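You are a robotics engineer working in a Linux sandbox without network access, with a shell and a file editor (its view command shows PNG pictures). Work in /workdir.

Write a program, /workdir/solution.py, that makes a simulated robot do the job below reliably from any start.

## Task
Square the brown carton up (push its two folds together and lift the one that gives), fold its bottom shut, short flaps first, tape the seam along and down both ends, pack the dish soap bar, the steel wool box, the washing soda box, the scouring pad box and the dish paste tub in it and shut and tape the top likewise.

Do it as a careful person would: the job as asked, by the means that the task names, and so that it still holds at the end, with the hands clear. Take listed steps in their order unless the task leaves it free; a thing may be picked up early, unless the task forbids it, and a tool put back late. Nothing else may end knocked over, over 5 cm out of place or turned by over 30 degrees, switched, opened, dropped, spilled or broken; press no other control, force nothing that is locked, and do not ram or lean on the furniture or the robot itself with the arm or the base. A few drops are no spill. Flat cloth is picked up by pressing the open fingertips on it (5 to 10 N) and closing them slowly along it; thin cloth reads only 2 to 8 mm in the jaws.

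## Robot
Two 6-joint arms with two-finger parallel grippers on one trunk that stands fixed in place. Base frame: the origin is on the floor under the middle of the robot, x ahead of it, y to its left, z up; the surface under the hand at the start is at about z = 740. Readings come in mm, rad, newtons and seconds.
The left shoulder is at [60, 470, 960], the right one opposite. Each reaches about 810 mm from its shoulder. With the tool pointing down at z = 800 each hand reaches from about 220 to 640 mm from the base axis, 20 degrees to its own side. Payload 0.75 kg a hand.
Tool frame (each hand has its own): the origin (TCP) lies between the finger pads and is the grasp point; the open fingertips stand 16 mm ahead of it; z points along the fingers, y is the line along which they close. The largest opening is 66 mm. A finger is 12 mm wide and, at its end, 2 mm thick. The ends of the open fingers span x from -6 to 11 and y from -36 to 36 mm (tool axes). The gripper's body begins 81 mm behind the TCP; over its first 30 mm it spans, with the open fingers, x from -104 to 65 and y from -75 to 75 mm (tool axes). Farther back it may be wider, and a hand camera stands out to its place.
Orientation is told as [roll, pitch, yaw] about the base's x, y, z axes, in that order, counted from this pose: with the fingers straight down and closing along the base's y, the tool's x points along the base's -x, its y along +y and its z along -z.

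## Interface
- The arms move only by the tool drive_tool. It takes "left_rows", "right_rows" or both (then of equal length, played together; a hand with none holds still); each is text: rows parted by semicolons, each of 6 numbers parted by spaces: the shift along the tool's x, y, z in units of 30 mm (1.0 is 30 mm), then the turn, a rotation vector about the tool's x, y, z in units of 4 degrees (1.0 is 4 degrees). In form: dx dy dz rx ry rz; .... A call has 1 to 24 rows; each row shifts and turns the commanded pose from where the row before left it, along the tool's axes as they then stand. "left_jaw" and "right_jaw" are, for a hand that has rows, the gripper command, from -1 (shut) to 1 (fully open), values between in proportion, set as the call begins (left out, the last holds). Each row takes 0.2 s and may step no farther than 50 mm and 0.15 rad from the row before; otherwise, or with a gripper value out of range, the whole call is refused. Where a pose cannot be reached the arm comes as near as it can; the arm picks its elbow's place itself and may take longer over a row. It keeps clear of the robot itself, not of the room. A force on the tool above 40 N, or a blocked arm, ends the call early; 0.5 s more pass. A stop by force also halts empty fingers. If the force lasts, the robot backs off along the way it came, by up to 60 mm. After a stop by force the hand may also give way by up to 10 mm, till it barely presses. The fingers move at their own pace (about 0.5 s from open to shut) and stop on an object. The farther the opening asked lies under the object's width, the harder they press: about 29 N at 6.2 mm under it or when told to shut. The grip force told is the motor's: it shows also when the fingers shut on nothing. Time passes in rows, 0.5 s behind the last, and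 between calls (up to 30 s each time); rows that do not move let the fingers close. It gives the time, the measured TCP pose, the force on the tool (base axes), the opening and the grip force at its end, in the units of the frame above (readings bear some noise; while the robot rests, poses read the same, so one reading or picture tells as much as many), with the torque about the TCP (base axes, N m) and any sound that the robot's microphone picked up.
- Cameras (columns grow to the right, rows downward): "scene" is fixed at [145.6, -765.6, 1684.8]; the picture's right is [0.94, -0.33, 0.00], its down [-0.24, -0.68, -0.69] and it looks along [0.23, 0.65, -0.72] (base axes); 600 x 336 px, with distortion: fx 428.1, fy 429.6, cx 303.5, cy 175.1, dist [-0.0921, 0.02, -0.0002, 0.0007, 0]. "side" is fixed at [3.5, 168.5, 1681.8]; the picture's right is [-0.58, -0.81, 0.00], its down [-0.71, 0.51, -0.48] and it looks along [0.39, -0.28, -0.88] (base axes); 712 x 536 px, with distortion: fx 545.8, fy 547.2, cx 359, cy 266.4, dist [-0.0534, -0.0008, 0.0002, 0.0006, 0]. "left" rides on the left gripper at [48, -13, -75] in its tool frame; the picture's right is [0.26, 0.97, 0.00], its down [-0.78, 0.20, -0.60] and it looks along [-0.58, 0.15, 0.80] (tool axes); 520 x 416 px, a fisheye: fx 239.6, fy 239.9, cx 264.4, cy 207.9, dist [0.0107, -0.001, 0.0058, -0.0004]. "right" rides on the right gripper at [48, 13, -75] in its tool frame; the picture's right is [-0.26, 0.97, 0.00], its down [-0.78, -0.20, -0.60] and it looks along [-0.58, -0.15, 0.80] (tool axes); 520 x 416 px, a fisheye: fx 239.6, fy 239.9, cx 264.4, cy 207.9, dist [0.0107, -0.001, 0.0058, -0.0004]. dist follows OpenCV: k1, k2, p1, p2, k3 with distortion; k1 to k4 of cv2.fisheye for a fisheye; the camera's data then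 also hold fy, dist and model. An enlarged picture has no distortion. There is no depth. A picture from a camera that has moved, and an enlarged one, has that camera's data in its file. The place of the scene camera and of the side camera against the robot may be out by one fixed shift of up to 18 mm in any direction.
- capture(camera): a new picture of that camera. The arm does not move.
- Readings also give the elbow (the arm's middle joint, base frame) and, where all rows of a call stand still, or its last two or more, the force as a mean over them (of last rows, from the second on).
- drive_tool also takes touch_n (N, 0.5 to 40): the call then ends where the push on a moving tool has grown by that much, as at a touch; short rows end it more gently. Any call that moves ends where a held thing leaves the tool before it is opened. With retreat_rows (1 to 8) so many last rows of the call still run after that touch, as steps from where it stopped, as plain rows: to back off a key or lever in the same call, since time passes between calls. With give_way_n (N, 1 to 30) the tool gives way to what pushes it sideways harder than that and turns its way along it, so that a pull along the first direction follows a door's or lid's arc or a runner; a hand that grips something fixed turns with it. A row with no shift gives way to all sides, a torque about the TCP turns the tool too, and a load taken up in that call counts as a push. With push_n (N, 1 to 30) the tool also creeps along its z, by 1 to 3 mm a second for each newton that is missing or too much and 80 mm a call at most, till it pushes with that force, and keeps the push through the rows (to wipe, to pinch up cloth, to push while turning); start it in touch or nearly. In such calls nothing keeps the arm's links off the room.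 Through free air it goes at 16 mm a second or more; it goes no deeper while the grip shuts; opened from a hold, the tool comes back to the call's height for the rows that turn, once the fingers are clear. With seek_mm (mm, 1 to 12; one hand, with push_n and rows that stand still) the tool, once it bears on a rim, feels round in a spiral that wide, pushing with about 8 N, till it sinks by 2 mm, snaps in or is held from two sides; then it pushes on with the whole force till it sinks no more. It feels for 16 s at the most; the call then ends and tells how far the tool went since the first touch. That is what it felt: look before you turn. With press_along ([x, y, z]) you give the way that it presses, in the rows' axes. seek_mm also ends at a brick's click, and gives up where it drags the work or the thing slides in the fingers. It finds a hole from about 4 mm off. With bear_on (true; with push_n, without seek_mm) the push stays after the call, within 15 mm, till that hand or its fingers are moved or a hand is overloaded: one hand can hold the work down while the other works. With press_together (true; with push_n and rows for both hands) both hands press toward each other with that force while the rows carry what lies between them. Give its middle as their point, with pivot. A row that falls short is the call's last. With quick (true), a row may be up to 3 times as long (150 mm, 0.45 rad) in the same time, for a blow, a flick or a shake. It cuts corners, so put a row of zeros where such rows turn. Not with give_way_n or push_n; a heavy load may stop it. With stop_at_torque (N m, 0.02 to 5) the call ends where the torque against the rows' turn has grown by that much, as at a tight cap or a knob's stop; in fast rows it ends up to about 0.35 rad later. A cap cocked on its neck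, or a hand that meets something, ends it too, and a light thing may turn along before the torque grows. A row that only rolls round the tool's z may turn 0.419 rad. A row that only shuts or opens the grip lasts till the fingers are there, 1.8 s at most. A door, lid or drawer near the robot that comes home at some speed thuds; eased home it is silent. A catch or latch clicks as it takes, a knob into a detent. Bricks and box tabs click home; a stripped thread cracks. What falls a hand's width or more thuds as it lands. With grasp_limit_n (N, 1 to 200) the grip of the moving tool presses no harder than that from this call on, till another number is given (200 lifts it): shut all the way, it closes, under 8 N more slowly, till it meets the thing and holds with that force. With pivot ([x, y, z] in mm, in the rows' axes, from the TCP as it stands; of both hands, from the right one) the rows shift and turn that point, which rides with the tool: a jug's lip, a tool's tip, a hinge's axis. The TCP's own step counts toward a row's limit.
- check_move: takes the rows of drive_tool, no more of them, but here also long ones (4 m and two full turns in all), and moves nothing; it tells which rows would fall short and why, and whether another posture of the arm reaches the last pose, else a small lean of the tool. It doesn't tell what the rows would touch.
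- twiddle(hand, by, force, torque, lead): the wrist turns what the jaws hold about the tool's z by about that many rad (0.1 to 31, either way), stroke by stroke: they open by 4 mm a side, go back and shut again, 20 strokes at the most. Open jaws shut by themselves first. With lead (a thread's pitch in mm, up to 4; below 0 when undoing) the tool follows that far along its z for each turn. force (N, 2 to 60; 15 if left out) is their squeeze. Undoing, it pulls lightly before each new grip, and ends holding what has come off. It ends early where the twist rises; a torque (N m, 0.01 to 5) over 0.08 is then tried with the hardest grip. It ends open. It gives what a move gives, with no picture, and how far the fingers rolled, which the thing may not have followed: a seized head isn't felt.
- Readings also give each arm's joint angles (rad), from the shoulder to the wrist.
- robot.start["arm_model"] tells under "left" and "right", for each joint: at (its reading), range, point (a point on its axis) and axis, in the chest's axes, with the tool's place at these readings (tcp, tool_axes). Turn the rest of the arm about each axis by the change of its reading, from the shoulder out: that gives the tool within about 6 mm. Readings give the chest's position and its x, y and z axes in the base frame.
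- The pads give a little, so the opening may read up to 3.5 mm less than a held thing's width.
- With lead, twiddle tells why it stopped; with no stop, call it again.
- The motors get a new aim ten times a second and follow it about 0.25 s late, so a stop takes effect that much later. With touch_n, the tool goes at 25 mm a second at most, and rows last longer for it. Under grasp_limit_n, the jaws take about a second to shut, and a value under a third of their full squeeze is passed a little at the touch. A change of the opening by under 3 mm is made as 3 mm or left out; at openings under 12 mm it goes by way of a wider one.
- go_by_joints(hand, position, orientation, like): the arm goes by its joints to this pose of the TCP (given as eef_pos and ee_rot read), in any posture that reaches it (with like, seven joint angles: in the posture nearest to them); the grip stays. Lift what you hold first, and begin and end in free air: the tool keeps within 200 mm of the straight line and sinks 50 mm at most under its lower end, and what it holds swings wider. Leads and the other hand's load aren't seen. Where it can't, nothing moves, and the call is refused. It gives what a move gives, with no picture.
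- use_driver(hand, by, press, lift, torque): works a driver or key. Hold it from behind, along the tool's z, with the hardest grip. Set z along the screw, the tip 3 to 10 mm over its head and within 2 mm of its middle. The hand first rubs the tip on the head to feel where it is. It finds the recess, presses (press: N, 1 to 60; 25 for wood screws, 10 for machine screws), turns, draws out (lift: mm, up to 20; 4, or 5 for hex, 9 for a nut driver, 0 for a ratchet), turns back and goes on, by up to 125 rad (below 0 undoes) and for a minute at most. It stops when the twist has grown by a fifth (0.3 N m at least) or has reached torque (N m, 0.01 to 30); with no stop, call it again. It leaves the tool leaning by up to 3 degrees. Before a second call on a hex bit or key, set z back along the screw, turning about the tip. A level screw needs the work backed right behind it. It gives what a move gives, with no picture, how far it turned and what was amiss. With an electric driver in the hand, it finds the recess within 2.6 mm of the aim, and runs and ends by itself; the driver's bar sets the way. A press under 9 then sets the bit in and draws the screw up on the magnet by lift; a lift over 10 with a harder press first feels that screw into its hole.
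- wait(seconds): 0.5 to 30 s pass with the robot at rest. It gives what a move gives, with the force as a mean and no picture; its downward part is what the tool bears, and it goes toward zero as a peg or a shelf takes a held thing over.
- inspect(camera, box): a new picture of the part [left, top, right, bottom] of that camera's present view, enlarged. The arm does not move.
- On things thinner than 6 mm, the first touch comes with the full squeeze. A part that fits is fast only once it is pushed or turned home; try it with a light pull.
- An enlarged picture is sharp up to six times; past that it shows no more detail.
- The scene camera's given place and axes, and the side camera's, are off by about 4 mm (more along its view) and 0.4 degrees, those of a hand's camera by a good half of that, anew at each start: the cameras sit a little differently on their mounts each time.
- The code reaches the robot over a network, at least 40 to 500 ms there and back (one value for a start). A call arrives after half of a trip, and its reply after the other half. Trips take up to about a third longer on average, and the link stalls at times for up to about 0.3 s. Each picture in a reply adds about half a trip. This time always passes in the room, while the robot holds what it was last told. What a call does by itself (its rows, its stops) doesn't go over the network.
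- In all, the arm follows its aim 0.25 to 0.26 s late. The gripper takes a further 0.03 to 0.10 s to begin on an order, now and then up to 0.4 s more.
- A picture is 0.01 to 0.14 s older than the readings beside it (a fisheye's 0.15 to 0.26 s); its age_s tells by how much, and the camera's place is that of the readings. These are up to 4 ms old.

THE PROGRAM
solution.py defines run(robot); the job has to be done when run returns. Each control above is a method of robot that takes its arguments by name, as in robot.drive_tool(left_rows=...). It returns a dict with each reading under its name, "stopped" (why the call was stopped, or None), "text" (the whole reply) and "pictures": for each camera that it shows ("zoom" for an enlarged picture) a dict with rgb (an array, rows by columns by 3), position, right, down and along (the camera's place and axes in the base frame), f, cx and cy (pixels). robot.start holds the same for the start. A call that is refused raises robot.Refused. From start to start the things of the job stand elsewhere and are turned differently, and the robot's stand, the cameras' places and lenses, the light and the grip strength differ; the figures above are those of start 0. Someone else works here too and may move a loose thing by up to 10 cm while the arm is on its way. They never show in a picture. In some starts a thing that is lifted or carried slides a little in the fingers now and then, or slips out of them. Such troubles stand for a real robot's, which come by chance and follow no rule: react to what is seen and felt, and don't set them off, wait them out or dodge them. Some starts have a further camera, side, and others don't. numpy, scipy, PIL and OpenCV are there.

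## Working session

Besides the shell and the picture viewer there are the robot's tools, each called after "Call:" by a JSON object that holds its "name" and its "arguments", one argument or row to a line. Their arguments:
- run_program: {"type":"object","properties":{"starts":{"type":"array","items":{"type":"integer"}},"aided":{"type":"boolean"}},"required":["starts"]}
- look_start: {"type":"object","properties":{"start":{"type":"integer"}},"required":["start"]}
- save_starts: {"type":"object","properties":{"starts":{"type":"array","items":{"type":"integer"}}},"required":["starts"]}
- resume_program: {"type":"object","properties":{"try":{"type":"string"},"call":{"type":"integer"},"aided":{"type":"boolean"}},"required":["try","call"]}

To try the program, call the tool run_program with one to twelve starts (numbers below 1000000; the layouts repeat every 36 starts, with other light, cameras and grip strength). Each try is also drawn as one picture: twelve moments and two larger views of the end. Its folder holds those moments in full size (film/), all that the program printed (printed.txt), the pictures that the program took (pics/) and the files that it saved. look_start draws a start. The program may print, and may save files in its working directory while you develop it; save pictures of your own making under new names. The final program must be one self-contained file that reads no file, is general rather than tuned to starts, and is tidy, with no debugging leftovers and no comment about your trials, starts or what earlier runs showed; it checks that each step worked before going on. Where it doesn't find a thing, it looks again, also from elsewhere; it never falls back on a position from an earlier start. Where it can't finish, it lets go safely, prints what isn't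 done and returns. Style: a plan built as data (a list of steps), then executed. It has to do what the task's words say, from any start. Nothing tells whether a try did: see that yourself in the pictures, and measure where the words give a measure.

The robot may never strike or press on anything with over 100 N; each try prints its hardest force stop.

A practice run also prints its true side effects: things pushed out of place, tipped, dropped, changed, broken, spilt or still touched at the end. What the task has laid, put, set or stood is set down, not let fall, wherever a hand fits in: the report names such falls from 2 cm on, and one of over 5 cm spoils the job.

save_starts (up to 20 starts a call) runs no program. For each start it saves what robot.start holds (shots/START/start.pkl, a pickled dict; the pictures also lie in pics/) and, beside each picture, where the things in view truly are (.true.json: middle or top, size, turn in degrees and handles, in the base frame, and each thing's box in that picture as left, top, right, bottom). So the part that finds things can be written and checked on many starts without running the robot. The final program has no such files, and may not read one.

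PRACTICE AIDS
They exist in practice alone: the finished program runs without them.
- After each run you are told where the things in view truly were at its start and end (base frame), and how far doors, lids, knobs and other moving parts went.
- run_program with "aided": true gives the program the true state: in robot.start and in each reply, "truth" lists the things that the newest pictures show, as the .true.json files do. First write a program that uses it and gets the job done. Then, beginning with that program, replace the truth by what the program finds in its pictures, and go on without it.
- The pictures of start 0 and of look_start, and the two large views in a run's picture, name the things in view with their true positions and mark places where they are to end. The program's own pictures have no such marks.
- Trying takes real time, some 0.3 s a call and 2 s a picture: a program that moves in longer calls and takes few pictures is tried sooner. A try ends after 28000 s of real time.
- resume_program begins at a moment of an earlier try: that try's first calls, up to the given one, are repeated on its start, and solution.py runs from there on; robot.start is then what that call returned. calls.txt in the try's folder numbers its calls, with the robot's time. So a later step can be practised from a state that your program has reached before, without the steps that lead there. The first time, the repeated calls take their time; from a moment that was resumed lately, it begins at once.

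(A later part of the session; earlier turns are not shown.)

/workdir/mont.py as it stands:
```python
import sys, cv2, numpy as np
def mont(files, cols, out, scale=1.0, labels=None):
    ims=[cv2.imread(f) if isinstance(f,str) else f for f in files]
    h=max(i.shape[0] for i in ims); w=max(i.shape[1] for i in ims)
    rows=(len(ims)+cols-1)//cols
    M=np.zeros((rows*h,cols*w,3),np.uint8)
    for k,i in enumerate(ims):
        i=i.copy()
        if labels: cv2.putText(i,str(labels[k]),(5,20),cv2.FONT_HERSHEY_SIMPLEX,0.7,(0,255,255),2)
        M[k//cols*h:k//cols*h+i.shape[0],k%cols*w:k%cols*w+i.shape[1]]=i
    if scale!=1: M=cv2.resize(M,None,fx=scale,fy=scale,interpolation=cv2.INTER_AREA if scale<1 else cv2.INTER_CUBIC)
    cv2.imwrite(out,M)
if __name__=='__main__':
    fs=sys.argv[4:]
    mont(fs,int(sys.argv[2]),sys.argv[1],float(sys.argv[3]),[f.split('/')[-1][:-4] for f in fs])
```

```bash
cd /workdir && ls runs/065_start20 | tr '\n' ' ' && sed -n '/== 6/,$p' runs/065_start20/log.txt | cut -c1-250
```

```text
059_n_opened.png 062_n_up.png 069_n_over.png 080_n_pinched.png 095_n_over.png 107_n_swung.png 121_n_turned.png 127_n_right_folded.png 137_n_left_folded.png 140_n_held.png 152_n_gripped.png 160_n_plumb.png 164_n_roll_-108_-58.png 166_n_roll_-108_14.png 168_n_roll_-85_16.png 170_n_roll_-30_14.png 174_n_roll_85_14.png 176_n_roll_112_-4.png 178_n_roll_108_-60.png 180_n_roll_125_-60.png 182_n_roll_160_-55.png 187_n_tilted.png 189_n_standing.png 191_n_leaning.png 194_n_lying.png 210_n_squeezed.png 213_n_half.png 215_n_rolled.png 230_n_taken.png 237_n_over_box.png 239_n_down.png 244_n_behind.png 248_n_pushed.png 261_n_taken.png calls.txt film film.png log.txt pics printed.txt seen.pkl solution.py state_100.pkl state_111.pkl state_142.pkl state_160.pkl state_185.pkl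 state_198.pkl state_221.pkl state_250.pkl state_46.pkl state_53.pkl state_75.pkl state_88.pkl == 6 lay the tape gun ready done at call 111 t=246
#121 turned: l[403.2 107.2 953.5] d[0.6 1.2 0.5] F[-6.  6. -0.] Kw=93 Lb=89 Rb=89 Lw=87 Rw=87 box[383.5  34.5 862.5] 145 tilt90
#127 right folded: l[412.1 115.3 951. ] d[9.3 9.1 1. ] F[-2. 11. 14.] r[350.1  31.3 915.2] d[-1.1 -1.3  0.2] F[-4. -6. 27.] Kw=93 Kb=4 Fb=90 Lb=90 Rb=90 Lw=87 Rw=87 box[393.5  43.5 861. ] 145 tilt90
   eyes #131 standing carton: [391.66, 39.4, 144.58, -0.3, 90.0, 90.03, 89.97] 0.76 177
  IKWARN #132 left near 293 far 593 room 0.44 q4 1.28 dq 0.15 [-0.38, 0.78, 0.61, -0.84, 1.74, -0.05]
#137 left folded: l[433.1  32.1 910.9] d[-1.3  1.2 -4. ] F[-4.  5. 23.] r[351.7  32.3 915.1] d[ 0.5 -0.5  0.1] F[-1. -1. 25.] Kw=93 Kb=90 Fb=90 Lb=90 Rb=90 Lw=87 Rw=87 Kt=6 Ft=6 box[389.5  37.5 861. ] 145 tilt90
#140 held: l[421.4   6.8 910.9] d[ 0.7 -1.  -3. ] F[ 7. -4. 28.] r[ 322.3    0.9 1017.5] d[-3.4  2.4 -2. ] F[5. 7. 1.] Kw=93 Kb=89 Fb=91 Lb=106 Rb=94 Lw=87 Rw=87 Kt=5 box[388.5  36.  861. ] 145 tilt90
   eyes #142 standing carton: [388.14, 33.04, 142.77, 90.3, 90.59, 90.0, 90.0] 0.77 138
== 7 fold the long bottom flaps done at call 142 t=296
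   eyes #144 tape gun: [646.92, 17.2, 64.82] 0.98 119
#152 gripped: l[421.2   6.7 910.9] d[ 0.5 -1.  -3. ] F[ 4. -3. 25.] r[622.  -95.  767.7] d[ 0.   0.9 -0.3] F[-6. -2.  3.] Kw=93 Kb=89 Fb=91 Lb=106 Rb=94 Lw=87 Rw=87 box[387.5  35.5 861. ] 145 tilt90
   eyes #159 held gun: [0.0, -0.01, 0.0, 9.08, 2.14, -5.45] 0.81 108 [544.9, -200.14, 854.54]
#160 plumb: l[420.9   6.6 911. ] d[ 0.2 -1.1 -2.9] F[ 3.  0. 26.] r[ 522.1 -171.2 1081. ] d[ 2.  -1.1  0.9] F[ 8.  3. -4.] Kw=93 Kb=89 Fb=91 Lb=106 Rb=94 Lw=87 Rw=87 Kt=4 box[387.5  35.5 861. ] 145 tilt90
== 8 take the tape gun done at call 160 t=322
#164 roll -108 -58: l[420.6   6.9 911. ] d[-0.1 -0.8 -2.9] F[ 3. -2. 25.] r[ 303.1  116.5 1079.7] d[ 3.9  0.3 -3. ] F[-2. 14. -5.] Kw=93 Kb=89 Fb=91 Lb=106 Rb=94 Lw=87 Rw=87 box[387.5  35.5 861. ] 145 tilt90
  [165] heard: rip, rip
#166 roll -108 14: l[420.6   6.9 911. ] d[-0.1 -0.8 -2.9] F[ 1. -0. 26.] r[ 310.6  111.5 1159.5] d[11.1 -4.6  4.6] F[-1. -2. -9.] Kw=93 Kb=89 Fb=91 Lb=106 Rb=94 Lw=87 Rw=87 box[387.5  35.5 861. ] 145 tilt90
#168 roll -85 16: l[420.5   6.9 911. ] d[-0.2 -0.8 -2.9] F[ 1. -1. 26.] r[ 331.2   97.1 1150.9] d[ 4.1  2.2 -6. ] F[ 3. 12.  2.] Kw=93 Kb=89 Fb=91 Lb=106 Rb=94 Lw=87 Rw=87 box[387.5  35.5 861. ] 145 tilt90
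  [169] heard: rip, rip
#170 roll -30 14: l[420.5   6.9 910.9] d[-0.2 -0.8 -3. ] F[ 1.  0. 26.] r[ 379.2   57.6 1151.1] d[ 2.   0.7 -3.8] F[3. 9. 3.] Kw=93 Kb=89 Fb=91 Lb=106 Rb=94 Lw=87 Rw=87 box[387.5  35.5 861. ] 145 tilt90
  [172] heard: rip, rip, rip
  [173] heard: rip, rip, rip
#174 roll 85 14: l[443.5  56.7 911.7] d[ 1.2  1.8 -2.2] F[ 1.  1. 28.] r[ 588.4 -103.6 1095.3] d[ 3.8 -2.9 -1.8] F[-10.  -2.  -0.] Kw=93 Kb=90 Fb=90 Lb=93 Rb=91 Lw=87 Rw=87 Kt=3 box[387.5  35.5 861. ] 145 tilt90
  [175] heard: rip
#176 roll 112 -4: l[443.4  56.8 911.7] d[ 1.1  1.9 -2.2] F[-1.  2. 29.] r[ 625.4 -130.5 1050.7] d[-2.3  3.   0.3] F[-8. -5. -2.] Kw=93 Kb=90 Fb=90 Lb=92 Rb=91 Lw=87 Rw=87 Kt=3 box[387.5  35.5 861. ] 145 tilt90
#178 roll 108 -60: l[443.3  56.9 911.7] d[ 1.   2.  -2.2] F[-2.  2. 30.] r[ 637.1 -144.3 1023.8] d[ 11.8 -13.4  28.4] F[15. -8. 11.] Kw=93 Kb=90 Fb=90 Lb=92 Rb=90 Lw=87 Rw=87 Kt=3 box[387.5  35.5 861. ] 145 tilt90
#180 roll 125 -60: l[442.8  56.7 911.3] d[ 0.6  1.9 -2.6] F[ 0. -1. 27.] r[ 571.4  -94.9 1106.3] d[ 2.6 -7.1 43. ] F[13. -0. 12.] Kw=93 Kb=90 Fb=90 Lb=92 Rb=90 Lw=87 Rw=87 Kt=3 box[387.   35.5 861. ] 145 tilt90
#182 roll 160 -55: l[443.   56.8 911.3] d[ 0.7  2.  -2.6] F[-0.  0. 28.] r[ 569.   -88.4 1108.5] d[-6.3  4.6 31. ] F[-4. -1.  1.] Kw=93 Kb=90 Fb=90 Lb=92 Rb=90 Lw=87 Rw=87 Kt=3 box[387.   35.5 861. ] 145 tilt90
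== 9 tape the bottom done at call 185 t=384
  [186] heard: snap
#187 tilted: r[ 635.5  -65.3 1015.5] d[-1.5 -1.   3.5] F[-10.  -4.  -3.] Kw=93 Kb=90 Fb=90 Lb=92 Rb=90 Lw=87 Rw=87 box[386.5  36.  861. ] 145 tilt90
#189 standing: r[641.6 -56.2 970.8] d[ 0.4 -0.9  3.1] F[-4. -3. -1.] Kw=93 Kb=90 Fb=90 Lb=92 Rb=90 Lw=87 Rw=87 box[386.5  36.  861. ] 145 tilt90
#191 leaning: r[621.8 -95.6 959.6] d[-0.5  0.2 23.6] F[7. 2. 2.] Kw=93 Kb=90 Fb=90 Lb=92 Rb=90 Lw=87 Rw=87 box[386.5  36.  861. ] 145 tilt90
#194 lying: r[622.2 -96.4 769.2] d[ 0.1 -0.6  1.1] F[-10.  -6.   5.] Kw=93 Lb=92 Rb=90 Rw=87 box[387.  36. 861.] 145 tilt90
   eyes #198 tape gun: [649.58, 20.37, 64.23] 0.99 120
== 10 lay the tape gun down done at call 198 t=407
   eyes #205 standing carton: [386.63, 25.29, 95.55, 86.81, 89.96, 86.7, 90.0] 0.93 364
#210 squeezed: l[379.3 127.5 828.9] d[2.4 1.1 0.9] F[-5. 16.  3.] r[399.4 -77.6 831.8] d[ 2.9 -2.   3.7] F[ -4. -15.   3.] Kw=93 Kb=90 Fb=90 Lb=91 Rb=90 Lw=87 Rw=87 box[384.5  25.  861. ] 98 tilt90
#213 half: l[383.  121.5 868.1] d[1.5 2.5 0.1] F[-5. 19.  2.] r[396.6 -88.6 868.1] d[ 5.2 -4.9  0.2] F[  7. -13.  -5.] Kw=93 Kb=90 Fb=90 Lb=91 Rb=90 Lw=87 Rw=87 box[386.5  17.  861. ] 96 tilt90
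#215 rolled: l[387.2 112.1 870.7] d[1.1 0.6 2.7] F[-5. 15.  2.] r[388.  -94.  868.2] d[ 1.9 -2.5  0.2] F[  7. -10.  -5.] Kw=93 Kb=90 Fb=90 Lb=91 Rb=90 Lw=87 Rw=87 box[389.5   9.5 861. ] 93 tilt90
   eyes #221 standing carton: [393.31, 9.63, 92.95, 1.61, -3.75, -2.21, -5.59] 0.86 324
== 11 turn the carton over done at call 221 t=452
== 12 place it for packing done at call 221 t=452
   eyes #223 dish soap bar: [345.12, -255.87, 270.79] 0.87
#230 taken: r[ 345.5 -228.9  760.8] d[0.7 1.  0.8] F[-4. -2.  4.] Fb=90 Lb=90 Rb=90 Rw=87
   eyes #232 standing carton: [393.63, 8.58, 93.05, 1.54, -3.43, -1.77, -6.62] 0.86 162
  IKWARN #233 right near 281 far 599 room 0.35 q4 0.82 dq 0.27 [1.06, 0.87, 0.5, -0.42, 1.5, 0.98]
  IKWARN #235 right near 565 far 597 room 0.30 q4 1.39 dq 0.04 [1.03, 0.92, 0.62, -0.31, 1.39, 1.0]
  IKWARN #236 right near 576 far 593 room 0.30 q4 1.39 dq 0.00 [1.03, 0.92, 0.62, -0.31, 1.39, 1.0]
  [236] stopped in row 2 (right hand): the force on the tool passed its limit at 40 N (the readings are from after the stop); the commanded pose is now the measured one
#237 over box: l[ 336.7  272.  1087.4] d[0. 0. 0.] F[-1.  0. -1.] r[446.1  24.9 930.2] d[0. 0. 0.] F[4. 7. 4.] Kw=93 Kb=90 Fb=90 Lb=90 Rb=90 Lw=87 Rw=87 Kt=6 box[400.   11.5 861. ] 93 tilt90
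  IKWARN #238 right near 565 far 592 room 0.21 q4 0.97 dq 0.03 [1.06, 1.01, 0.95, -0.51, 0.97, 1.25]
  [238] stopped in row 7 (right hand): the force on the tool passed its limit at 40 N (the readings are from after the stop); the commanded pose is now the measured one
#239 down: l[ 336.7  271.7 1087.8] d[0. 0. 0.] F[-1.  0. -2.] r[450.8  25.8 926.3] d[0. 0. 0.] F[-5. -7.  0.] Kw=93 Kb=90 Fb=90 Lb=90 Rb=90 Lw=87 Rw=87 Kt=8 box[404.  12. 862.] 93 tilt91
  IKWARN #240 right near 566 far 588 room 0.37 q4 1.31 dq 0.00 [1.01, 0.85, 0.69, -0.34, 1.31, 1.01]
  IKWARN #241 right near 565 far 586 room 0.25 q4 1.01 dq 0.04 [1.06, 0.97, 0.94, -0.5, 1.01, 1.23]
  [241] stopped in row 6 (right hand): the force on the tool passed its limit at 42 N (the readings are from after the stop); the commanded pose is now the measured one
  [242] stopped in row 7 (right hand): the force on the tool passed its limit at 46 N (the readings are from after the stop); the commanded pose is now the measured one
  [243] stopped in row 6 (right hand): the force on the tool passed its limit at 41 N (the readings are from after the stop); the commanded pose is now the measured one
#244 behind: l[ 336.9  271.5 1088.1] d[0. 0. 0.] F[-1.  1. -1.] r[457.6  23.4 919.3] d[0. 0. 0.] F[-4. -6.  0.] Kw=93 Kb=90 Fb=90 Lb=90 Rb=90 Lw=87 Rw=87 box[401.5  14.5 861. ] 93 tilt90
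  [245] stopped in row 11 (right hand): the force on the tool passed its limit at 44 N (the readings are from after the stop); the commanded pose is now the measured one
  [246] stopped in row 14 (right hand): the force on the tool passed its limit at 40 N (the readings are from after the stop); the commanded pose is now the measured one
  [247] stopped in row 14 (right hand): the force on the tool passed its limit at 40 N (the readings are from after the stop); the commanded pose is now the measured one
#248 pushed: l[ 336.8  271.5 1088.2] d[0. 0. 0.] F[-1.  0. -1.] r[466.5  26.3 920.6] d[0. 0. 0.] F[2. 5. 4.] Kw=93 Kb=90 Fb=90 Lb=90 Rb=90 Lw=87 Rw=87 Kt=7 box[412.   10.5 862. ] 92 tilt91
  [249] stopped in row 7 (right hand): the force on the tool passed its limit at 40 N (the readings are from after the stop); the commanded pose is now the measured one
  IKWARN #250 right near 447 far 597 room 0.34 q4 1.07 dq 0.30 [1.02, 0.88, 0.54, -0.31, 1.51, 0.95]
== 13 pack the dish soap bar done at call 250 t=499
  [251] heard: thud
   eyes #252 washing soda box: [507.18, -255.53, 269.51] 0.89
#261 taken: l[ 336.8  271.7 1088.2] d[-0.   0.1 -0. ] F[-1. -0.  0.] r[ 507.9 -235.6  765.6] d[ 0.4 -1.  -0.4] F[8. 2. 0.] Kw=93 Kb=90 Fb=90 Lb=90 Rb=90 Rw=87 Rt=3 box[ 389. -148.  868.] 119 tilt87
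   eyes #264 standing carton: [355.7, 50.36, 92.04, 6.93, -3.43, -7.55, -6.62] 0.08 14
   eyes #264 standing carton: [359.97, -162.41, 82.99, 2.02, -3.43, -1.77, -6.62] 0.43 76
   eyes #269 standing carton: [371.69, -20.88, 91.56, -0.94, -8.63, -3.61, -7.95] 0.13 46
   eyes #269 standing carton: [382.69, -129.42, 106.57, -0.83, -12.17, -4.74, -6.59] 0.38 107
TROUBLE in 14 pack the washing soda box : the standing carton was not found
```

```bash
cd /workdir/runs/065_start20 && python3 ../../mont.py ../../v/m.png 4 0.62 164_*.png 170_*.png 174_*.png 176_*.png 178_*.png 180_*.png 182_*.png 187_*.png 189_*.png 191_*.png 194_*.png 210_*.png 213_*.png 215_*.png 237_*.png 239_*.png
```

```text
(no output)
```

View /workdir/v/m.png

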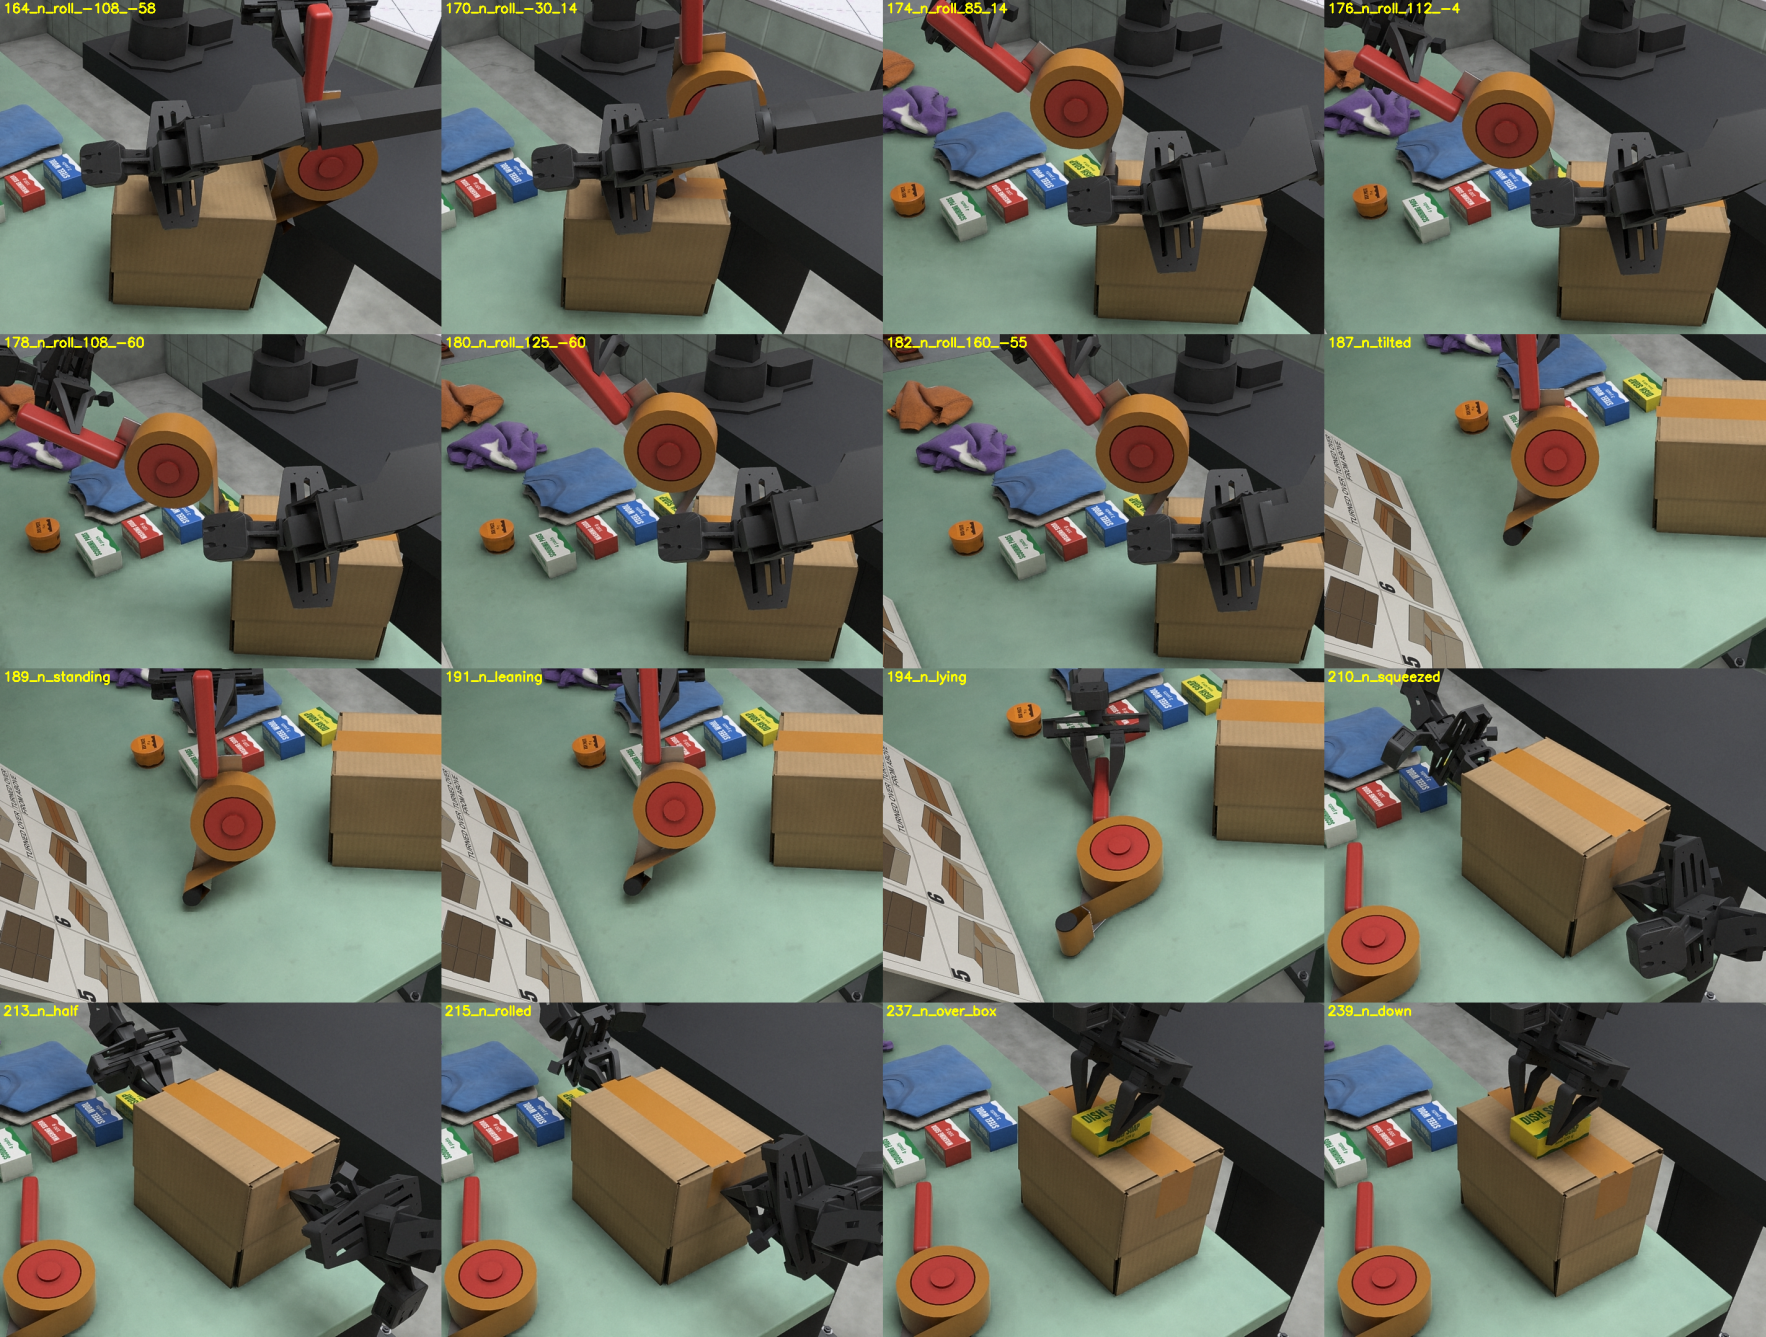

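```bash
cd /workdir/runs/065_start20 && python3 - <<'E'
import cv2,glob,numpy as np
T=[]
for n in (174,176,178,180,182):
    im=cv2.imread(glob.glob(f'{n}_*.png')[0]); T.append(cv2.resize(im[130:400,230:520],None,fx=1.9,fy=1.9,interpolation=cv2.INTER_CUBIC))
im=cv2.imread(glob.glob('213_*.png')[0]); T.append(cv2.resize(im[30:300,150:440],None,fx=1.9,fy=1.9,interpolation=cv2.INTER_CUBIC))
cv2.imwrite('../../v/m.png',np.vstack([np.hstack(T[:3]),np.hstack(T[3:])]))
E
for s in 26 0 24 33; do echo; echo start $s; sed -n '/== 6/,/== 11/p' ../065_start$s/log.txt | sed 's/Kw=[0-9]* //; s/Lw=[0-9]* //; s/Rw=[0-9]* //; s/ tilt90//' | cut -c1-200 | grep -v 'IKWARN\|tilted\|standing:\|leaning\|gripped'; done
```

```text
start 26
== 6 lay the tape gun ready done at call 111 t=250
#123 turned: l[356.9 107.5 953.3] d[0.3 1.5 0.3] F[-4.  8. -2.] Lb=89 Rb=89 box[339.5  29.5 862.5] 144
#129 right folded: l[362.3 111.  950.7] d[5.6 4.9 0.7] F[-1.  9. 17.] r[304.8  31.3 916.5] d[-0.5 -1.3  1.5] F[-6. -7. 28.] Kb=4 Fb=90 Lb=90 Rb=90 box[346.  35. 861.] 145
   eyes #133 standing carton: [345.82, 40.66, 146.65, 0.25, 90.0, 93.7, 90.47] 0.69 129
#136 left folded: l[390.5  37.9 910.6] d[ 1.5  4.3 -4.3] F[ 0.  3. 27.] r[306.1  32.3 916.6] d[ 0.8 -0.4  1.5] F[-3. -3. 26.] Kb=90 Fb=90 Lb=91 Rb=91 Kt=8 box[347.  36. 861.] 145
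#139 held: l[378.   11.1 911.1] d[ 2.   1.  -2.9] F[-2.  2. 26.] r[ 282.    -2.9 1015.8] d[ 0.5 -0.2 -3.7] F[ 3.  7. -0.] Kb=89 Fb=91 Lb=100 Rb=93 Kt=8 box[346.  35. 861.] 145
   eyes #141 standing carton: [346.8, 36.75, 143.7, 89.61, 89.66, 90.0, 90.0] 0.86 148
== 7 fold the long bottom flaps done at call 141 t=300
   eyes #143 tape gun: [594.77, 74.34, 64.28] 0.99 116
   eyes #157 held gun: [-0.02, -0.12, 0.01, 2.78, 2.07, -1.42] 0.63 69 [556.1, -171.58, 853.61]
#158 plumb: l[376.9   9.3 911.3] d[ 0.9 -0.8 -2.7] F[-1. -0. 27.] r[ 518.  -172.7 1076.7] d[-2.  -2.7 -3.3] F[ 8.  3. -4.] Kb=89 Fb=91 Lb=100 Rb=93 box[345.  34. 861.] 145
== 8 take the tape gun done at call 158 t=326
#162 roll -108 -58: l[376.9   9.1 911.3] d[ 0.9 -1.  -2.7] F[ 0.  1. 28.] r[ 254.1  110.1 1077.6] d[ 2.2 -2.8 -2.3] F[-1. 12. -4.] Kb=89 Fb=91 Lb=100 Rb=93 box[345.   33.5 861. ] 145
#164 roll -108 14: l[376.8   9.1 911.3] d[ 0.9 -1.  -2.7] F[-2.  1. 27.] r[ 261.7  107.5 1159.1] d[ 9.4 -5.4  6.9] F[ -2.  -8. -10.] Kb=89 Fb=91 Lb=100 Rb=93 box[345.   33.5 861. ] 145
#166 roll -85 16: l[376.7   9.1 911.3] d[ 0.8 -1.  -2.7] F[-1.  2. 27.] r[ 281.6   91.2 1152.2] d[ 1.6 -1.1 -2.1] F[ 2. 11.  2.] Kb=89 Fb=91 Lb=100 Rb=93 box[345.   33.5 861. ] 145
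  [167] heard: rip, rip
#168 roll -30 14: l[376.8   9.1 911.3] d[ 0.9 -1.  -2.7] F[-0.  1. 27.] r[ 331.1   52.6 1150.9] d[ 0.4 -2.4 -1.3] F[3. 8. 4.] Kb=90 Fb=91 Lb=100 Rb=93 box[345.   33.5 861. ] 145
  [170] heard: rip, rip, rip
  [171] heard: rip, rip, rip
#172 roll 85 14: l[400.1  62.  911.3] d[-0.4  2.7 -2.7] F[ 1.  1. 31.] r[ 540.5 -102.7 1093.7] d[ 1.  -4.5 -1.7] F[-8. -1. -1.] Kb=90 Fb=90 Lb=91 Rb=92 Kt=5 box[344.5  32.5 861. ] 145
#174 roll 112 -4: l[400.   62.1 911.3] d[-0.5  2.8 -2.7] F[-3.  3. 27.] r[ 576.  -122.3 1054.1] d[-6.6  7.8  4.7] F[-6. -2. -2.] Kb=90 Fb=90 Lb=91 Rb=92 Kt=5 box[344.5  32.5 861. ] 145
  [175] heard: rip, rip
#176 roll 108 -60: l[400.1  62.1 911.3] d[-0.4  2.8 -2.7] F[-4.  2. 28.] r[ 573.8 -116.5 1007.5] d[-5.6 11.  13.7] F[3. 1. 4.] Kb=90 Fb=90 Lb=91 Rb=92 Kt=5 box[344.5  32.5 861. ] 145
#178 roll 125 -60: l[400.1  62.2 911.2] d[-0.4  2.8 -2.8] F[-3.  2. 29.] r[ 517.3  -81.6 1088.1] d[-6.1  4.1 27.4] F[8. 3. 6.] Kb=90 Fb=90 Lb=91 Rb=92 Kt=5 box[344.5  32.5 861. ] 145
#180 roll 160 -55: l[400.2  62.1 911.2] d[-0.3  2.7 -2.8] F[-2.  2. 28.] r[ 525.3  -88.3 1103.9] d[-5.4  2.8 29. ] F[1. 0. 3.] Kb=90 Fb=90 Lb=91 Rb=92 Kt=5 box[344.5  32.5 861. ] 145
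  [181] heard: snap
== 9 tape the bottom done at call 183 t=389
#192 lying: r[571.2 -39.7 771.6] d[ 2.3 -1.2  3.5] F[-8. -6.  3.] Kb=90 Rb=92 box[342.   29.5 861. ] 144
   eyes #196 tape gun: [601.27, 83.55, 63.99] 0.99 116
== 10 lay the tape gun down done at call 196 t=412
   eyes #203 standing carton: [322.21, 18.8, 102.34, 89.97, 90.0, 89.37, 90.0] 0.97 344
   eyes #210 standing carton: [338.32, 28.98, 92.11, 89.7, 90.0, 90.0, 90.0] 0.96 295
#214 squeezed: l[339.7 132.6 826.3] d[ 5.   2.1 -1.6] F[-4. 18.  4.] r[344.4 -75.6 824.2] d[ 2.2 -3.1 -3.7] F[ -4. -19.   3.] Kb=90 Lb=90 Rb=90 box[334.5  25.5 861. ] 93
#217 half: l[346.3 125.3 867. ] d[ 8.6  4.3 -0.8] F[-4. 21.  3.] r[341.2 -86.7 858.4] d[ 0.1 -4.7 -9.3] F[  3. -13.  -6.] Kb=90 Fb=90 Lb=90 Rb=90 box[339.5  17.  864. ] 90
#219 rolled: l[346.6 113.  866.1] d[ 6.3  1.4 -1.8] F[-5. 18.  2.] r[339.8 -95.4 861.7] d[-0.2 -3.7 -6.1] F[  4. -10.  -5.] Kb=90 Fb=90 Lb=90 Rb=90 box[339.    6.5 862. ] 91
   eyes #225 standing carton: [340.85, 9.09, 92.41, 1.59, -0.0, -0.39, -5.78] 0.95 297
== 11 turn the carton over done at call 225 t=468

start 0
== 6 lay the tape gun ready done at call 124 t=286
#135 turned: l[359.6 106.4 953. ] d[-1.   0.3 -0. ] F[ 4. -4. -1.] Lb=89 Rb=89 box[337.5  24.  862. ] 144
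#142 right folded: l[365.2 113.7 950.9] d[4.5 7.4 0.9] F[ 4.  3. 11.] r[309.8  30.2 916.2] d[ 0.5 -2.5  1.2] F[-6. -6. 28.] Kb=3 Fb=90 Lb=90 Rb=90 box[345.  32. 861.] 144
   eyes #146 standing carton: [345.25, 39.96, 148.35, 0.07, 90.0, 92.58, 90.58] 0.69 129
#149 left folded: l[385.1  34.7 910. ] d[-3.3  0.4 -4.9] F[ 4. -0. 28.] r[311.5  30.7 916.1] d[ 2.3 -2.1  1. ] F[-2. -2. 26.] Kb=90 Fb=90 Lb=91 Rb=91 Kt=7 box[344.  31. 861.] 144
#152 held: l[375.2  10.2 910.3] d[-0.9 -0.2 -3.7] F[ 5. -3. 28.] r[ 279.9   -5.9 1017.7] d[-2.3 -0.7 -1.8] F[4. 8. 1.] Kb=89 Fb=91 Lb=100 Rb=93 Kt=6 box[343.  29. 861.] 144
   eyes #154 standing carton: [349.42, 38.94, 142.89, 89.99, 89.62, 90.0, 90.0] 0.87 153
== 7 fold the long bottom flaps done at call 154 t=340
   eyes #156 tape gun: [598.86, 106.37, 66.32] 0.99 116
  [167] stopped in row 19 (right hand): the force on the tool passed its limit at 40 N (the readings are from after the stop); the commanded pose is now the measured one
   eyes #172 held gun: [-0.02, -0.22, 0.01, 0.12, -0.1, -0.1] 0.11 11 [604.54, 23.27, 660.21]
#173 plumb: l[374.8   8.4 913.2] d[-0.  -0.4  1. ] F[ 2. -2.  3.] r[564.6 -10.4 878.6] d[-1.2  3.1  2.9] F[10.  7. -5.] Kb=87 Fb=89 Lb=90 Rb=90 box[343.   28.5 861. ] 144
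== 8 take the tape gun done at call 173 t=366
  [174] stopped in row 11 (right hand): the force on the tool passed its limit at 40 N (the readings are from after the stop); the commanded pose is now the measured one
  [175] stopped in row 15 (right hand): the force on the tool passed its limit at 40 N (the readings are from after the stop); the commanded pose is now the measured one
#176 roll -108 -58: l[373.8   5.7 917.1] d[0. 0. 0.] F[ 2. -1.  3.] r[505.6  12.  928. ] d[0. 0. 0.] F[ 0.  1. -2.] Kb=83 Fb=86 Lb=89 Rb=89 box[339.5  31.  861. ] 144
  [177] stopped in row 14 (right hand): the force on the tool passed its limit at 40 N (the readings are from after the stop); the commanded pose is now the measured one
#178 roll -108 14: l[371.3   2.7 919.3] d[0. 0. 0.] F[ 1. -2.  2.] r[476.9  17.1 933.9] d[0. 0. 0.] F[ 1.  2. -2.] Kb=81 Fb=84 Lb=89 Rb=90 box[319.  30. 861.] 152
  [179] stopped in row 17 (right hand): the arm was blocked (hand on the other arm); the commanded pose is now the measured one
#180 roll -85 16: l[367.3   1.6 922.5] d[0. 0. 0.] F[-4.  2.  1.] r[468.6   7.7 934.5] d[0. 0. 0.] F[4. 4. 1.] Kb=80 Fb=82 Lb=89 Rb=90 box[311.5  26.  861. ] 151
  [181] stopped in row 13 (right hand): the arm was blocked (hand on the other arm); the commanded pose is now the measured one
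#182 roll -30 14: l[363.4  -0.5 924.3] d[0. 0. 0.] F[-3.  3.  1.] r[459.8   2.4 934.5] d[0. 0. 0.] F[5. 5. 3.] Kb=79 Fb=53 Lb=89 Rb=89 box[304.   25.5 861. ] 149
  [184] stopped in row 11 (right hand): the arm was blocked; the commanded pose is now the measured one
#185 roll 85 14: l[396.1  57.6 914.4] d[0. 0. 0.] F[0. 1. 6.] r[461.4  -8.9 945.8] d[0. 0. 0.] F[ 5.  3. -1.] Kb=77 Fb=53 Lb=89 Rb=89 Kt=-5 box[304.5  52.  861. ] 134
#190 roll 112 -4: l[397.7  58.2 916.9] d[1.5 0.6 2.5] F[1. 0. 4.] r[ 543.5 -128.4 1040.4] d[-7.6 11.4 -1.3] F[ 6.  3. -7.] Kb=66 Fb=53 Lb=89 Rb=89 Kt=-4 box[304.  51. 861.] 135
#192 roll 108 -60: l[397.8  58.3 917. ] d[1.6 0.7 2.7] F[1. 0. 5.] r[ 549.6 -118.5 1014.9] d[-13.6  14.8  23.1] F[-3. -1. -3.] Kb=66 Fb=53 Lb=89 Rb=89 Kt=-4 box[304.  51. 861.] 135
  [193] stopped in row 15 (right hand): the force on the tool passed its limit at 40 N (the readings are from after the stop); the commanded pose is now the measured one
#194 roll 125 -60: l[397.7  58.1 917.6] d[0. 0. 0.] F[0. 0. 2.] r[ 526.4  -94.9 1050.6] d[0. 0. 0.] F[22.  9.  7.] Kb=64 Fb=53 Lb=89 Rb=89 Kt=-3 box[304.   50.5 861. ] 136
  [195] stopped in row 2 (right hand): the force on the tool passed its limit at 40 N (the readings are from after the stop); the commanded pose is now the measured one
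#196 roll 160 -55: l[397.9  58.  918.1] d[0. 0. 0.] F[ 0. -0.  0.] r[ 491.8 -114.4  978.3] d[0. 0. 0.] F[-342. -130.  -77.] Kb=53 Fb=53 Lb=89 Rb=89 box[291.5  45.  861. ] 128
  [197] right hand out of reach, approached as far as the arm can: row 1 (row 1: joint 5 at its end (1 is at the shoulder); short by 37.0 mm and 0.105 rad)
== 9 tape the bottom done at call 200 t=432
#210 lying: r[576.4  -6.1 773.5] d[-0.5  1.   5.3] F[-9. -7.  2.] Kb=53 Lb=89 Rb=89 box[291.5  45.  861. ] 128
   eyes #214 tape gun: [601.61, 110.99, 65.45] 0.99 116
== 10 lay the tape gun down done at call 214 t=463
   eyes #221 standing carton: [327.47, 44.42, 93.29, 90.58, 90.0, 90.0, 90.0] 0.18 58
   eyes #221 standing carton: [362.88, 83.86, 138.12, 89.74, 89.85, 91.79, 90.23] 0.7 277
   eyes #228 standing carton: [330.66, 19.47, 91.66, 91.95, 90.01, 90.0, 90.09] 0.95 301
#234 squeezed: l[329.2 124.  829.3] d[1.3 3.  1.4] F[-4. 16.  2.] r[334.2 -82.8 830.1] d[ 0.6 -0.8  2.2] F[ -5. -15.   4.] Lb=88 Rb=89 Kt=4 box[324.5  12.5 861. ] 90
#237 half: l[339.4 121.1 866.6] d[ 3.3  4.8 -1.2] F[-5. 19.  3.] r[340.  -89.4 867.8] d[ 1.1 -2.7 -0. ] F[  2. -14.  -3.] Kb=45 Fb=53 Lb=88 Rb=89 box[329.    7.5 861. ] 86
#239 rolled: l[343.3 114.1 868.1] d[-0.7  2.6  0.2] F[-4. 13.  2.] r[342.5 -92.4 865.9] d[-1.5 -0.9 -2. ] F[  3. -10.  -7.] Kb=45 Fb=53 Lb=88 Rb=89 box[329.5   2.5 861. ] 86
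   eyes #245 standing carton: [336.05, 11.62, 86.66, 0.29, 0.85, 0.58, 2.4] 0.89 284
== 11 turn the carton over done at call 245 t=529

start 24
== 6 lay the tape gun ready done at call 125 t=275
#133 turned: l[353.7 162.9 952.8] d[-0.9  0.  -0.2] F[ 6. -5. -0.] Lb=89 Rb=89 box[330.5  92.5 861.5] 145
#140 right folded: l[356.8 168.9 951.5] d[2.1 5.8 1.5] F[ 2.  5. 12.] r[301.6  88.1 915.2] d[-1.5 -1.5  0.3] F[-4. -8. 25.] Kb=3 Fb=90 Lb=90 Rb=90 box[334.5 100.  861. ] 145
   eyes #144 standing carton: [339.36, 98.57, 144.28, 1.57, 90.0, 90.44, 90.61] 0.88 162
#149 left folded: l[381.7  89.7 913.2] d[-0.4 -0.  -1.7] F[ 3.  0. 25.] r[302.6  89.3 915.1] d[-0.6 -0.4  0.2] F[-1. -3. 23.] Kb=90 Fb=90 Lb=91 Rb=90 Kt=8 box[335.5 101.  861. ] 145
#152 held: l[367.9  66.1 913.5] d[-0.4 -0.6 -0.5] F[ 1.  0. 28.] r[ 272.    58.9 1019.7] d[-1.3  0.8  0.1] F[ 3. 10.  1.] Kb=88 Fb=91 Lb=98 Rb=92 Kt=8 box[334.5 100.  861. ] 145
   eyes #154 standing carton: [340.24, 91.12, 143.59, 89.95, 89.94, 84.47, 90.0] 0.95 124
== 7 fold the long bottom flaps done at call 154 t=323
   eyes #156 tape gun: [586.44, 132.13, 66.32] 0.99 116
  [164] stopped in row 9 (right hand): the arm was blocked; the commanded pose is now the measured one
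   eyes #169 held gun: [0.01, 0.2, -0.01, -0.38, -0.25, -0.17] 0.13 12 [575.6, -48.27, 562.15]
#170 plumb: l[366.6  64.2 914.4] d[-0.2 -0.5  0.4] F[ 3. -1.  4.] r[559.9   9.2 775.2] d[1.8 0.1 0.9] F[-3. -2. -4.] Kb=87 Fb=90 Lb=90 Rb=90 box[333.5  98.5 861. ] 145
== 8 take the tape gun done at call 170 t=341
  [171] stopped in row 8 (right hand): the arm was blocked; the commanded pose is now the measured one
  [173] stopped in row 20 (right hand): the force on the tool passed its limit at 40 N (the readings are from after the stop); the commanded pose is now the measured one
#174 roll -108 -58: l[365.1  61.8 917.8] d[0. 0. 0.] F[-3.  2.  2.] r[440.3  60.9 867.9] d[0. 0. 0.] F[-4. -5. -2.] Kb=84 Fb=87 Lb=90 Rb=90 box[294. 107. 861.] 154
  [175] stopped in row 16 (right hand): the arm was blocked; the commanded pose is now the measured one
#176 roll -108 14: l[364.2  60.7 919.7] d[0. 0. 0.] F[-3.  1.  1.] r[441.5  55.1 872.3] d[0. 0. 0.] F[ 0. -1. -2.] Kb=82 Fb=85 Lb=90 Rb=90 box[294. 107. 861.] 154
  [177] stopped in row 19 (right hand): the arm was blocked; the commanded pose is now the measured one
#178 roll -85 16: l[363.5  58.9 922.1] d[0. 0. 0.] F[-2.  1.  2.] r[438.9  50.4 876.1] d[0. 0. 0.] F[-1. -1. -2.] Kb=80 Fb=83 Lb=89 Rb=90 box[294.5 106.5 861. ] 154
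  [179] stopped in row 16 (right hand): the arm was blocked; the commanded pose is now the measured one
#180 roll -30 14: l[362.1  57.7 923.9] d[0. 0. 0.] F[-4.  1.  2.] r[437.   45.4 881.2] d[0. 0. 0.] F[ 0. -1. -1.] Kb=78 Fb=82 Lb=89 Rb=90 box[294.5 105.5 861. ] 153
  [183] stopped in row 11 (right hand): the arm was blocked; the commanded pose is now the measured one
#184 roll 85 14: l[391.5 110.7 917.1] d[0. 0. 0.] F[-3.  1.  4.] r[ 456.8   18.5 1004.1] d[0. 0. 0.] F[ 4.  2. -1.] Kb=91 Fb=53 Lb=96 Rb=102 Kt=13 box[307. 140. 870.] 159 tilt103
#188 roll 112 -4: l[391.4 109.7 919.5] d[-0.1 -1.   2.3] F[-0. -1.  4.] r[ 559.   -61.4 1051.3] d[-10.4  13.2   2.9] F[ 3.  2. -1.] Kb=90 Fb=53 Lb=90 Rb=100 Kt=10 box[306.5 138.  872.5] 159 tilt104
#190 roll 108 -60: l[391.5 109.5 919.7] d[-0.  -1.2  2.6] F[-1. -1.  4.] r[554.4 -55.4 996.8] d[-11.6  16.8   4.4] F[ 3.  0. -0.] Kb=90 Fb=53 Lb=90 Rb=99 Kt=9 box[306.5 138.  872.5] 159 tilt104
#192 roll 125 -60: l[392.7 110.8 920.1] d[1.1 0.1 3. ] F[-2.  2.  4.] r[ 519.2  -35.1 1060.8] d[ 7.8 -3.9  4.5] F[15.  1. -2.] Kb=90 Fb=53 Lb=90 Rb=99 Kt=9 box[307.5 138.  873.5] 160 tilt105
#194 roll 160 -55: l[392.1 110.  920.4] d[ 0.6 -0.7  3.3] F[0. 0. 4.] r[ 519.2  -33.4 1073.3] d[0.4 3.4 3.1] F[ -1.   0. -10.] Kb=90 Fb=53 Lb=90 Rb=99 Kt=9 box[307. 138. 873.] 160 tilt105
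== 9 tape the bottom done at call 197 t=407
#206 lying: r[566.5  25.2 774.3] d[1.9 6.6 6.1] F[-12. -10.   3.] Kb=52 Lb=89 Rb=89 box[297.5  93.5 861. ] 158
   eyes #210 tape gun: [589.07, 138.27, 66.77] 0.99 116
== 10 lay the tape gun down done at call 210 t=430
   eyes #217 standing carton: [326.05, 110.46, 119.37, 87.2, 90.0, 89.92, 90.21] 0.83 232
   eyes #224 standing carton: [334.07, 85.96, 89.05, 88.68, 90.0, 89.68, 90.15] 0.93 262
#230 squeezed: l[340.3 190.8 825.9] d[ 4.3  3.4 -2.1] F[-4. 19.  2.] r[335.6 -18.7 826.5] d[ 3.1 -3.1 -1.4] F[ -4. -22.   4.] Lb=89 Rb=89 box[325.   90.5 861. ] 87
#233 half: l[342.3 188.  867. ] d[ 5.1  5.5 -0.8] F[ 0. 19.  2.] r[340.5 -26.2 864.4] d[ 5.2 -5.6 -3.5] F[  5. -12.  -3.] Kb=52 Fb=53 Lb=89 Rb=89 box[325.  85. 861.] 87
#235 rolled: l[341.1 180.7 865.6] d[ 2.9  3.2 -2.3] F[ 5. 15. -5.] r[340.6 -29.6 865.8] d[ 2.5 -4.1 -2.1] F[  4. -10.  -4.] Kb=52 Fb=53 Lb=89 Rb=89 box[325.  80. 861.] 88
   eyes #241 standing carton: [330.78, 75.98, 87.27, 1.25, -6.46, 0.13, 0.91] 0.88 264
== 11 turn the carton over done at call 241 t=489

start 33
== 6 lay the tape gun ready done at call 135 t=308
#141 turned: l[401.2 161.7 952.7] d[ 0.5 -1.2 -0.3] F[ 5. -5. -2.] Lb=89 Rb=89 box[383.  87. 862.] 144
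#147 right folded: l[406.9 171.2 951. ] d[6. 8. 1.] F[6. 4. 7.] r[350.4  88.8 916.3] d[ 1.2 -0.9  1.3] F[-6. -6. 25.] Kb=4 Fb=90 Lb=90 Rb=90 box[389.5  98.5 861. ] 145
   eyes #151 standing carton: [387.72, 99.8, 144.55, 0.39, 90.0, 92.21, 90.46] 0.74 181
#157 left folded: l[429.   92.1 911.5] d[-1.5  0.9 -3.5] F[ 4. -1. 26.] r[351.4  90.6 916. ] d[2.1 0.8 0.9] F[-2. -1. 24.] Kb=90 Fb=90 Lb=91 Rb=91 Kt=7 box[387.5  95.5 861. ] 145
#160 held: l[416.7  69.2 911.6] d[-0.1  1.1 -2.4] F[ 5. -3. 28.] r[ 322.3   59.4 1018.3] d[ 0.6  0.3 -1.2] F[ 3.  9. -1.] Kb=89 Fb=91 Lb=105 Rb=94 Kt=7 box[387.5  94.5 861. ] 145
   eyes #162 standing carton: [384.86, 91.97, 142.93, 90.34, 90.2, 90.0, 90.0] 0.85 151
== 7 fold the long bottom flaps done at call 162 t=358
   eyes #164 tape gun: [636.46, 54.03, 64.44] 0.99 116
   eyes #178 held gun: [-0.01, -0.1, -0.0, 3.96, 1.36, -1.45] 0.64 92 [558.97, -181.25, 856.47]
#179 plumb: l[415.6  68.8 911.8] d[-1.2  0.7 -2.2] F[ 2. -0. 26.] r[ 521.2 -173.1 1079.2] d[ 1.1 -3.1 -0.8] F[ 6.  2. -6.] Kb=89 Fb=91 Lb=105 Rb=94 Kt=6 box[386.5  94.5 861. ] 145
== 8 take the tape gun done at call 179 t=386
  [181] stopped in row 21 (right hand): the force on the tool passed its limit at 40 N (the readings are from after the stop); the commanded pose is now the measured one
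  [182] stopped in row 6 (right hand): the force on the tool passed its limit at 40 N (the readings are from after the stop); the commanded pose is now the measured one
#183 roll -108 -58: l[415.3  66.9 913.5] d[0. 0. 0.] F[0. 0. 2.] r[ 281.1  192.3 1017.6] d[0. 0. 0.] F[ -1. -12.  -7.] Kb=88 Fb=90 Lb=90 Rb=90 Kt=3 box[386.5  93.  861. ] 145
#186 roll -108 14: l[415.1  65.4 916.7] d[-0.2 -1.4  3.1] F[-2.  0.  3.] r[ 310.1  159.  1178.8] d[ 17.6 -12.6  26.6] F[ -4. -16. -12.] Kb=82 Fb=87 Lb=90 Rb=89 box[413.5  85.  861. ] 144
#188 roll -85 16: l[415.2  65.3 917.1] d[-0.1 -1.4  3.5] F[-1. -0.  2.] r[ 326.9  147.1 1162.9] d[ 7.1 -3.4  8.8] F[ 5. 19.  4.] Kb=82 Fb=86 Lb=90 Rb=89 box[413.5  85.  861. ] 144
  [189] heard: rip, rip
#190 roll -30 14: l[415.1  65.6 917. ] d[-0.1 -1.2  3.4] F[-0. -1.  2.] r[ 376.6  108.3 1158.3] d[ 6.8 -4.4  6.3] F[ 5. 14.  4.] Kb=87 Fb=86 Lb=90 Rb=90 box[413.5  85.  861. ] 144
  [192] heard: rip, rip
  [193] heard: rip, rip, rip
#194 roll 85 14: l[436.4 115.5 912.1] d[-2.4  1.7 -2. ] F[-1.  1. 28.] r[ 581.   -48.8 1098.8] d[ 4.8 -5.4  3.1] F[-12.  -4.  -2.] Kb=90 Fb=86 Lb=90 Rb=90 box[413.5  84.  861. ] 144
#196 roll 112 -4: l[436.3 115.5 912.1] d[-2.5  1.7 -2. ] F[-1.  1. 28.] r[ 611.1  -65.8 1060. ] d[-7.8 10.1 10.3] F[3. 0. 0.] Kb=90 Fb=86 Lb=90 Rb=90 box[413.5  84.  861. ] 144
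  [197] heard: rip, rip
#198 roll 108 -60: l[436.4 115.5 912.1] d[-2.4  1.7 -2. ] F[-1.  1. 28.] r[ 606.6  -59.4 1018.2] d[-9.1 13.8 23.7] F[ 4. -0.  4.] Kb=90 Fb=86 Lb=90 Rb=90 box[413.5  84.  861. ] 144
#200 roll 125 -60: l[436.4 115.5 912.1] d[-2.4  1.7 -2. ] F[-1.  0. 27.] r[ 552.9  -25.4 1098.4] d[-7.2  5.2 37.6] F[7. 4. 5.] Kb=90 Fb=87 Lb=90 Rb=90 box[413.5  84.  861. ] 144
  [201] heard: rip
#202 roll 160 -55: l[436.3 115.4 912.1] d[-2.5  1.6 -2. ] F[-1.  0. 27.] r[ 562.5  -34.5 1116.6] d[-5.2  1.6 41.6] F[0. 2. 2.] Kb=90 Fb=87 Lb=90 Rb=90 box[413.5  84.  861. ] 144
  [203] heard: rip
  [204] heard: snap
== 9 tape the bottom done at call 205 t=457
#214 lying: r[612.1 -53.4 775.1] d[1.4 5.3 6.9] F[-12.  -8.   2.] Kb=90 Fb=86 Lb=90 Rb=90 box[ 405.  267. 1032.] 106 tilt34
   eyes #218 tape gun: [642.27, 66.65, 64.72] 0.98 115
== 10 lay the tape gun down done at call 218 t=482
  [219] right hand out of reach, approached as far as the arm can: row 7 (row 7: the arm is stretched; short by 6.0 mm and 0.0 rad)
   eyes #227 standing carton: [382.59, 53.95, 96.89, 89.86, 90.0, 90.0, 90.0] 0.04 15
   eyes #227 standing carton: [520.14, 56.06, 107.62, 90.0, 90.0, 90.0, 90.0] 0.13 51
   eyes #237 standing carton: [394.82, 88.32, 82.57, 89.67, 90.0, 89.27, 90.07] 0.04 34
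   eyes #237 standing carton: [486.88, 89.11, 100.39, 90.04, 90.0, 88.51, 89.87] 0.08 69
TROUBLE in 11 turn the carton over : the standing carton was not found
```

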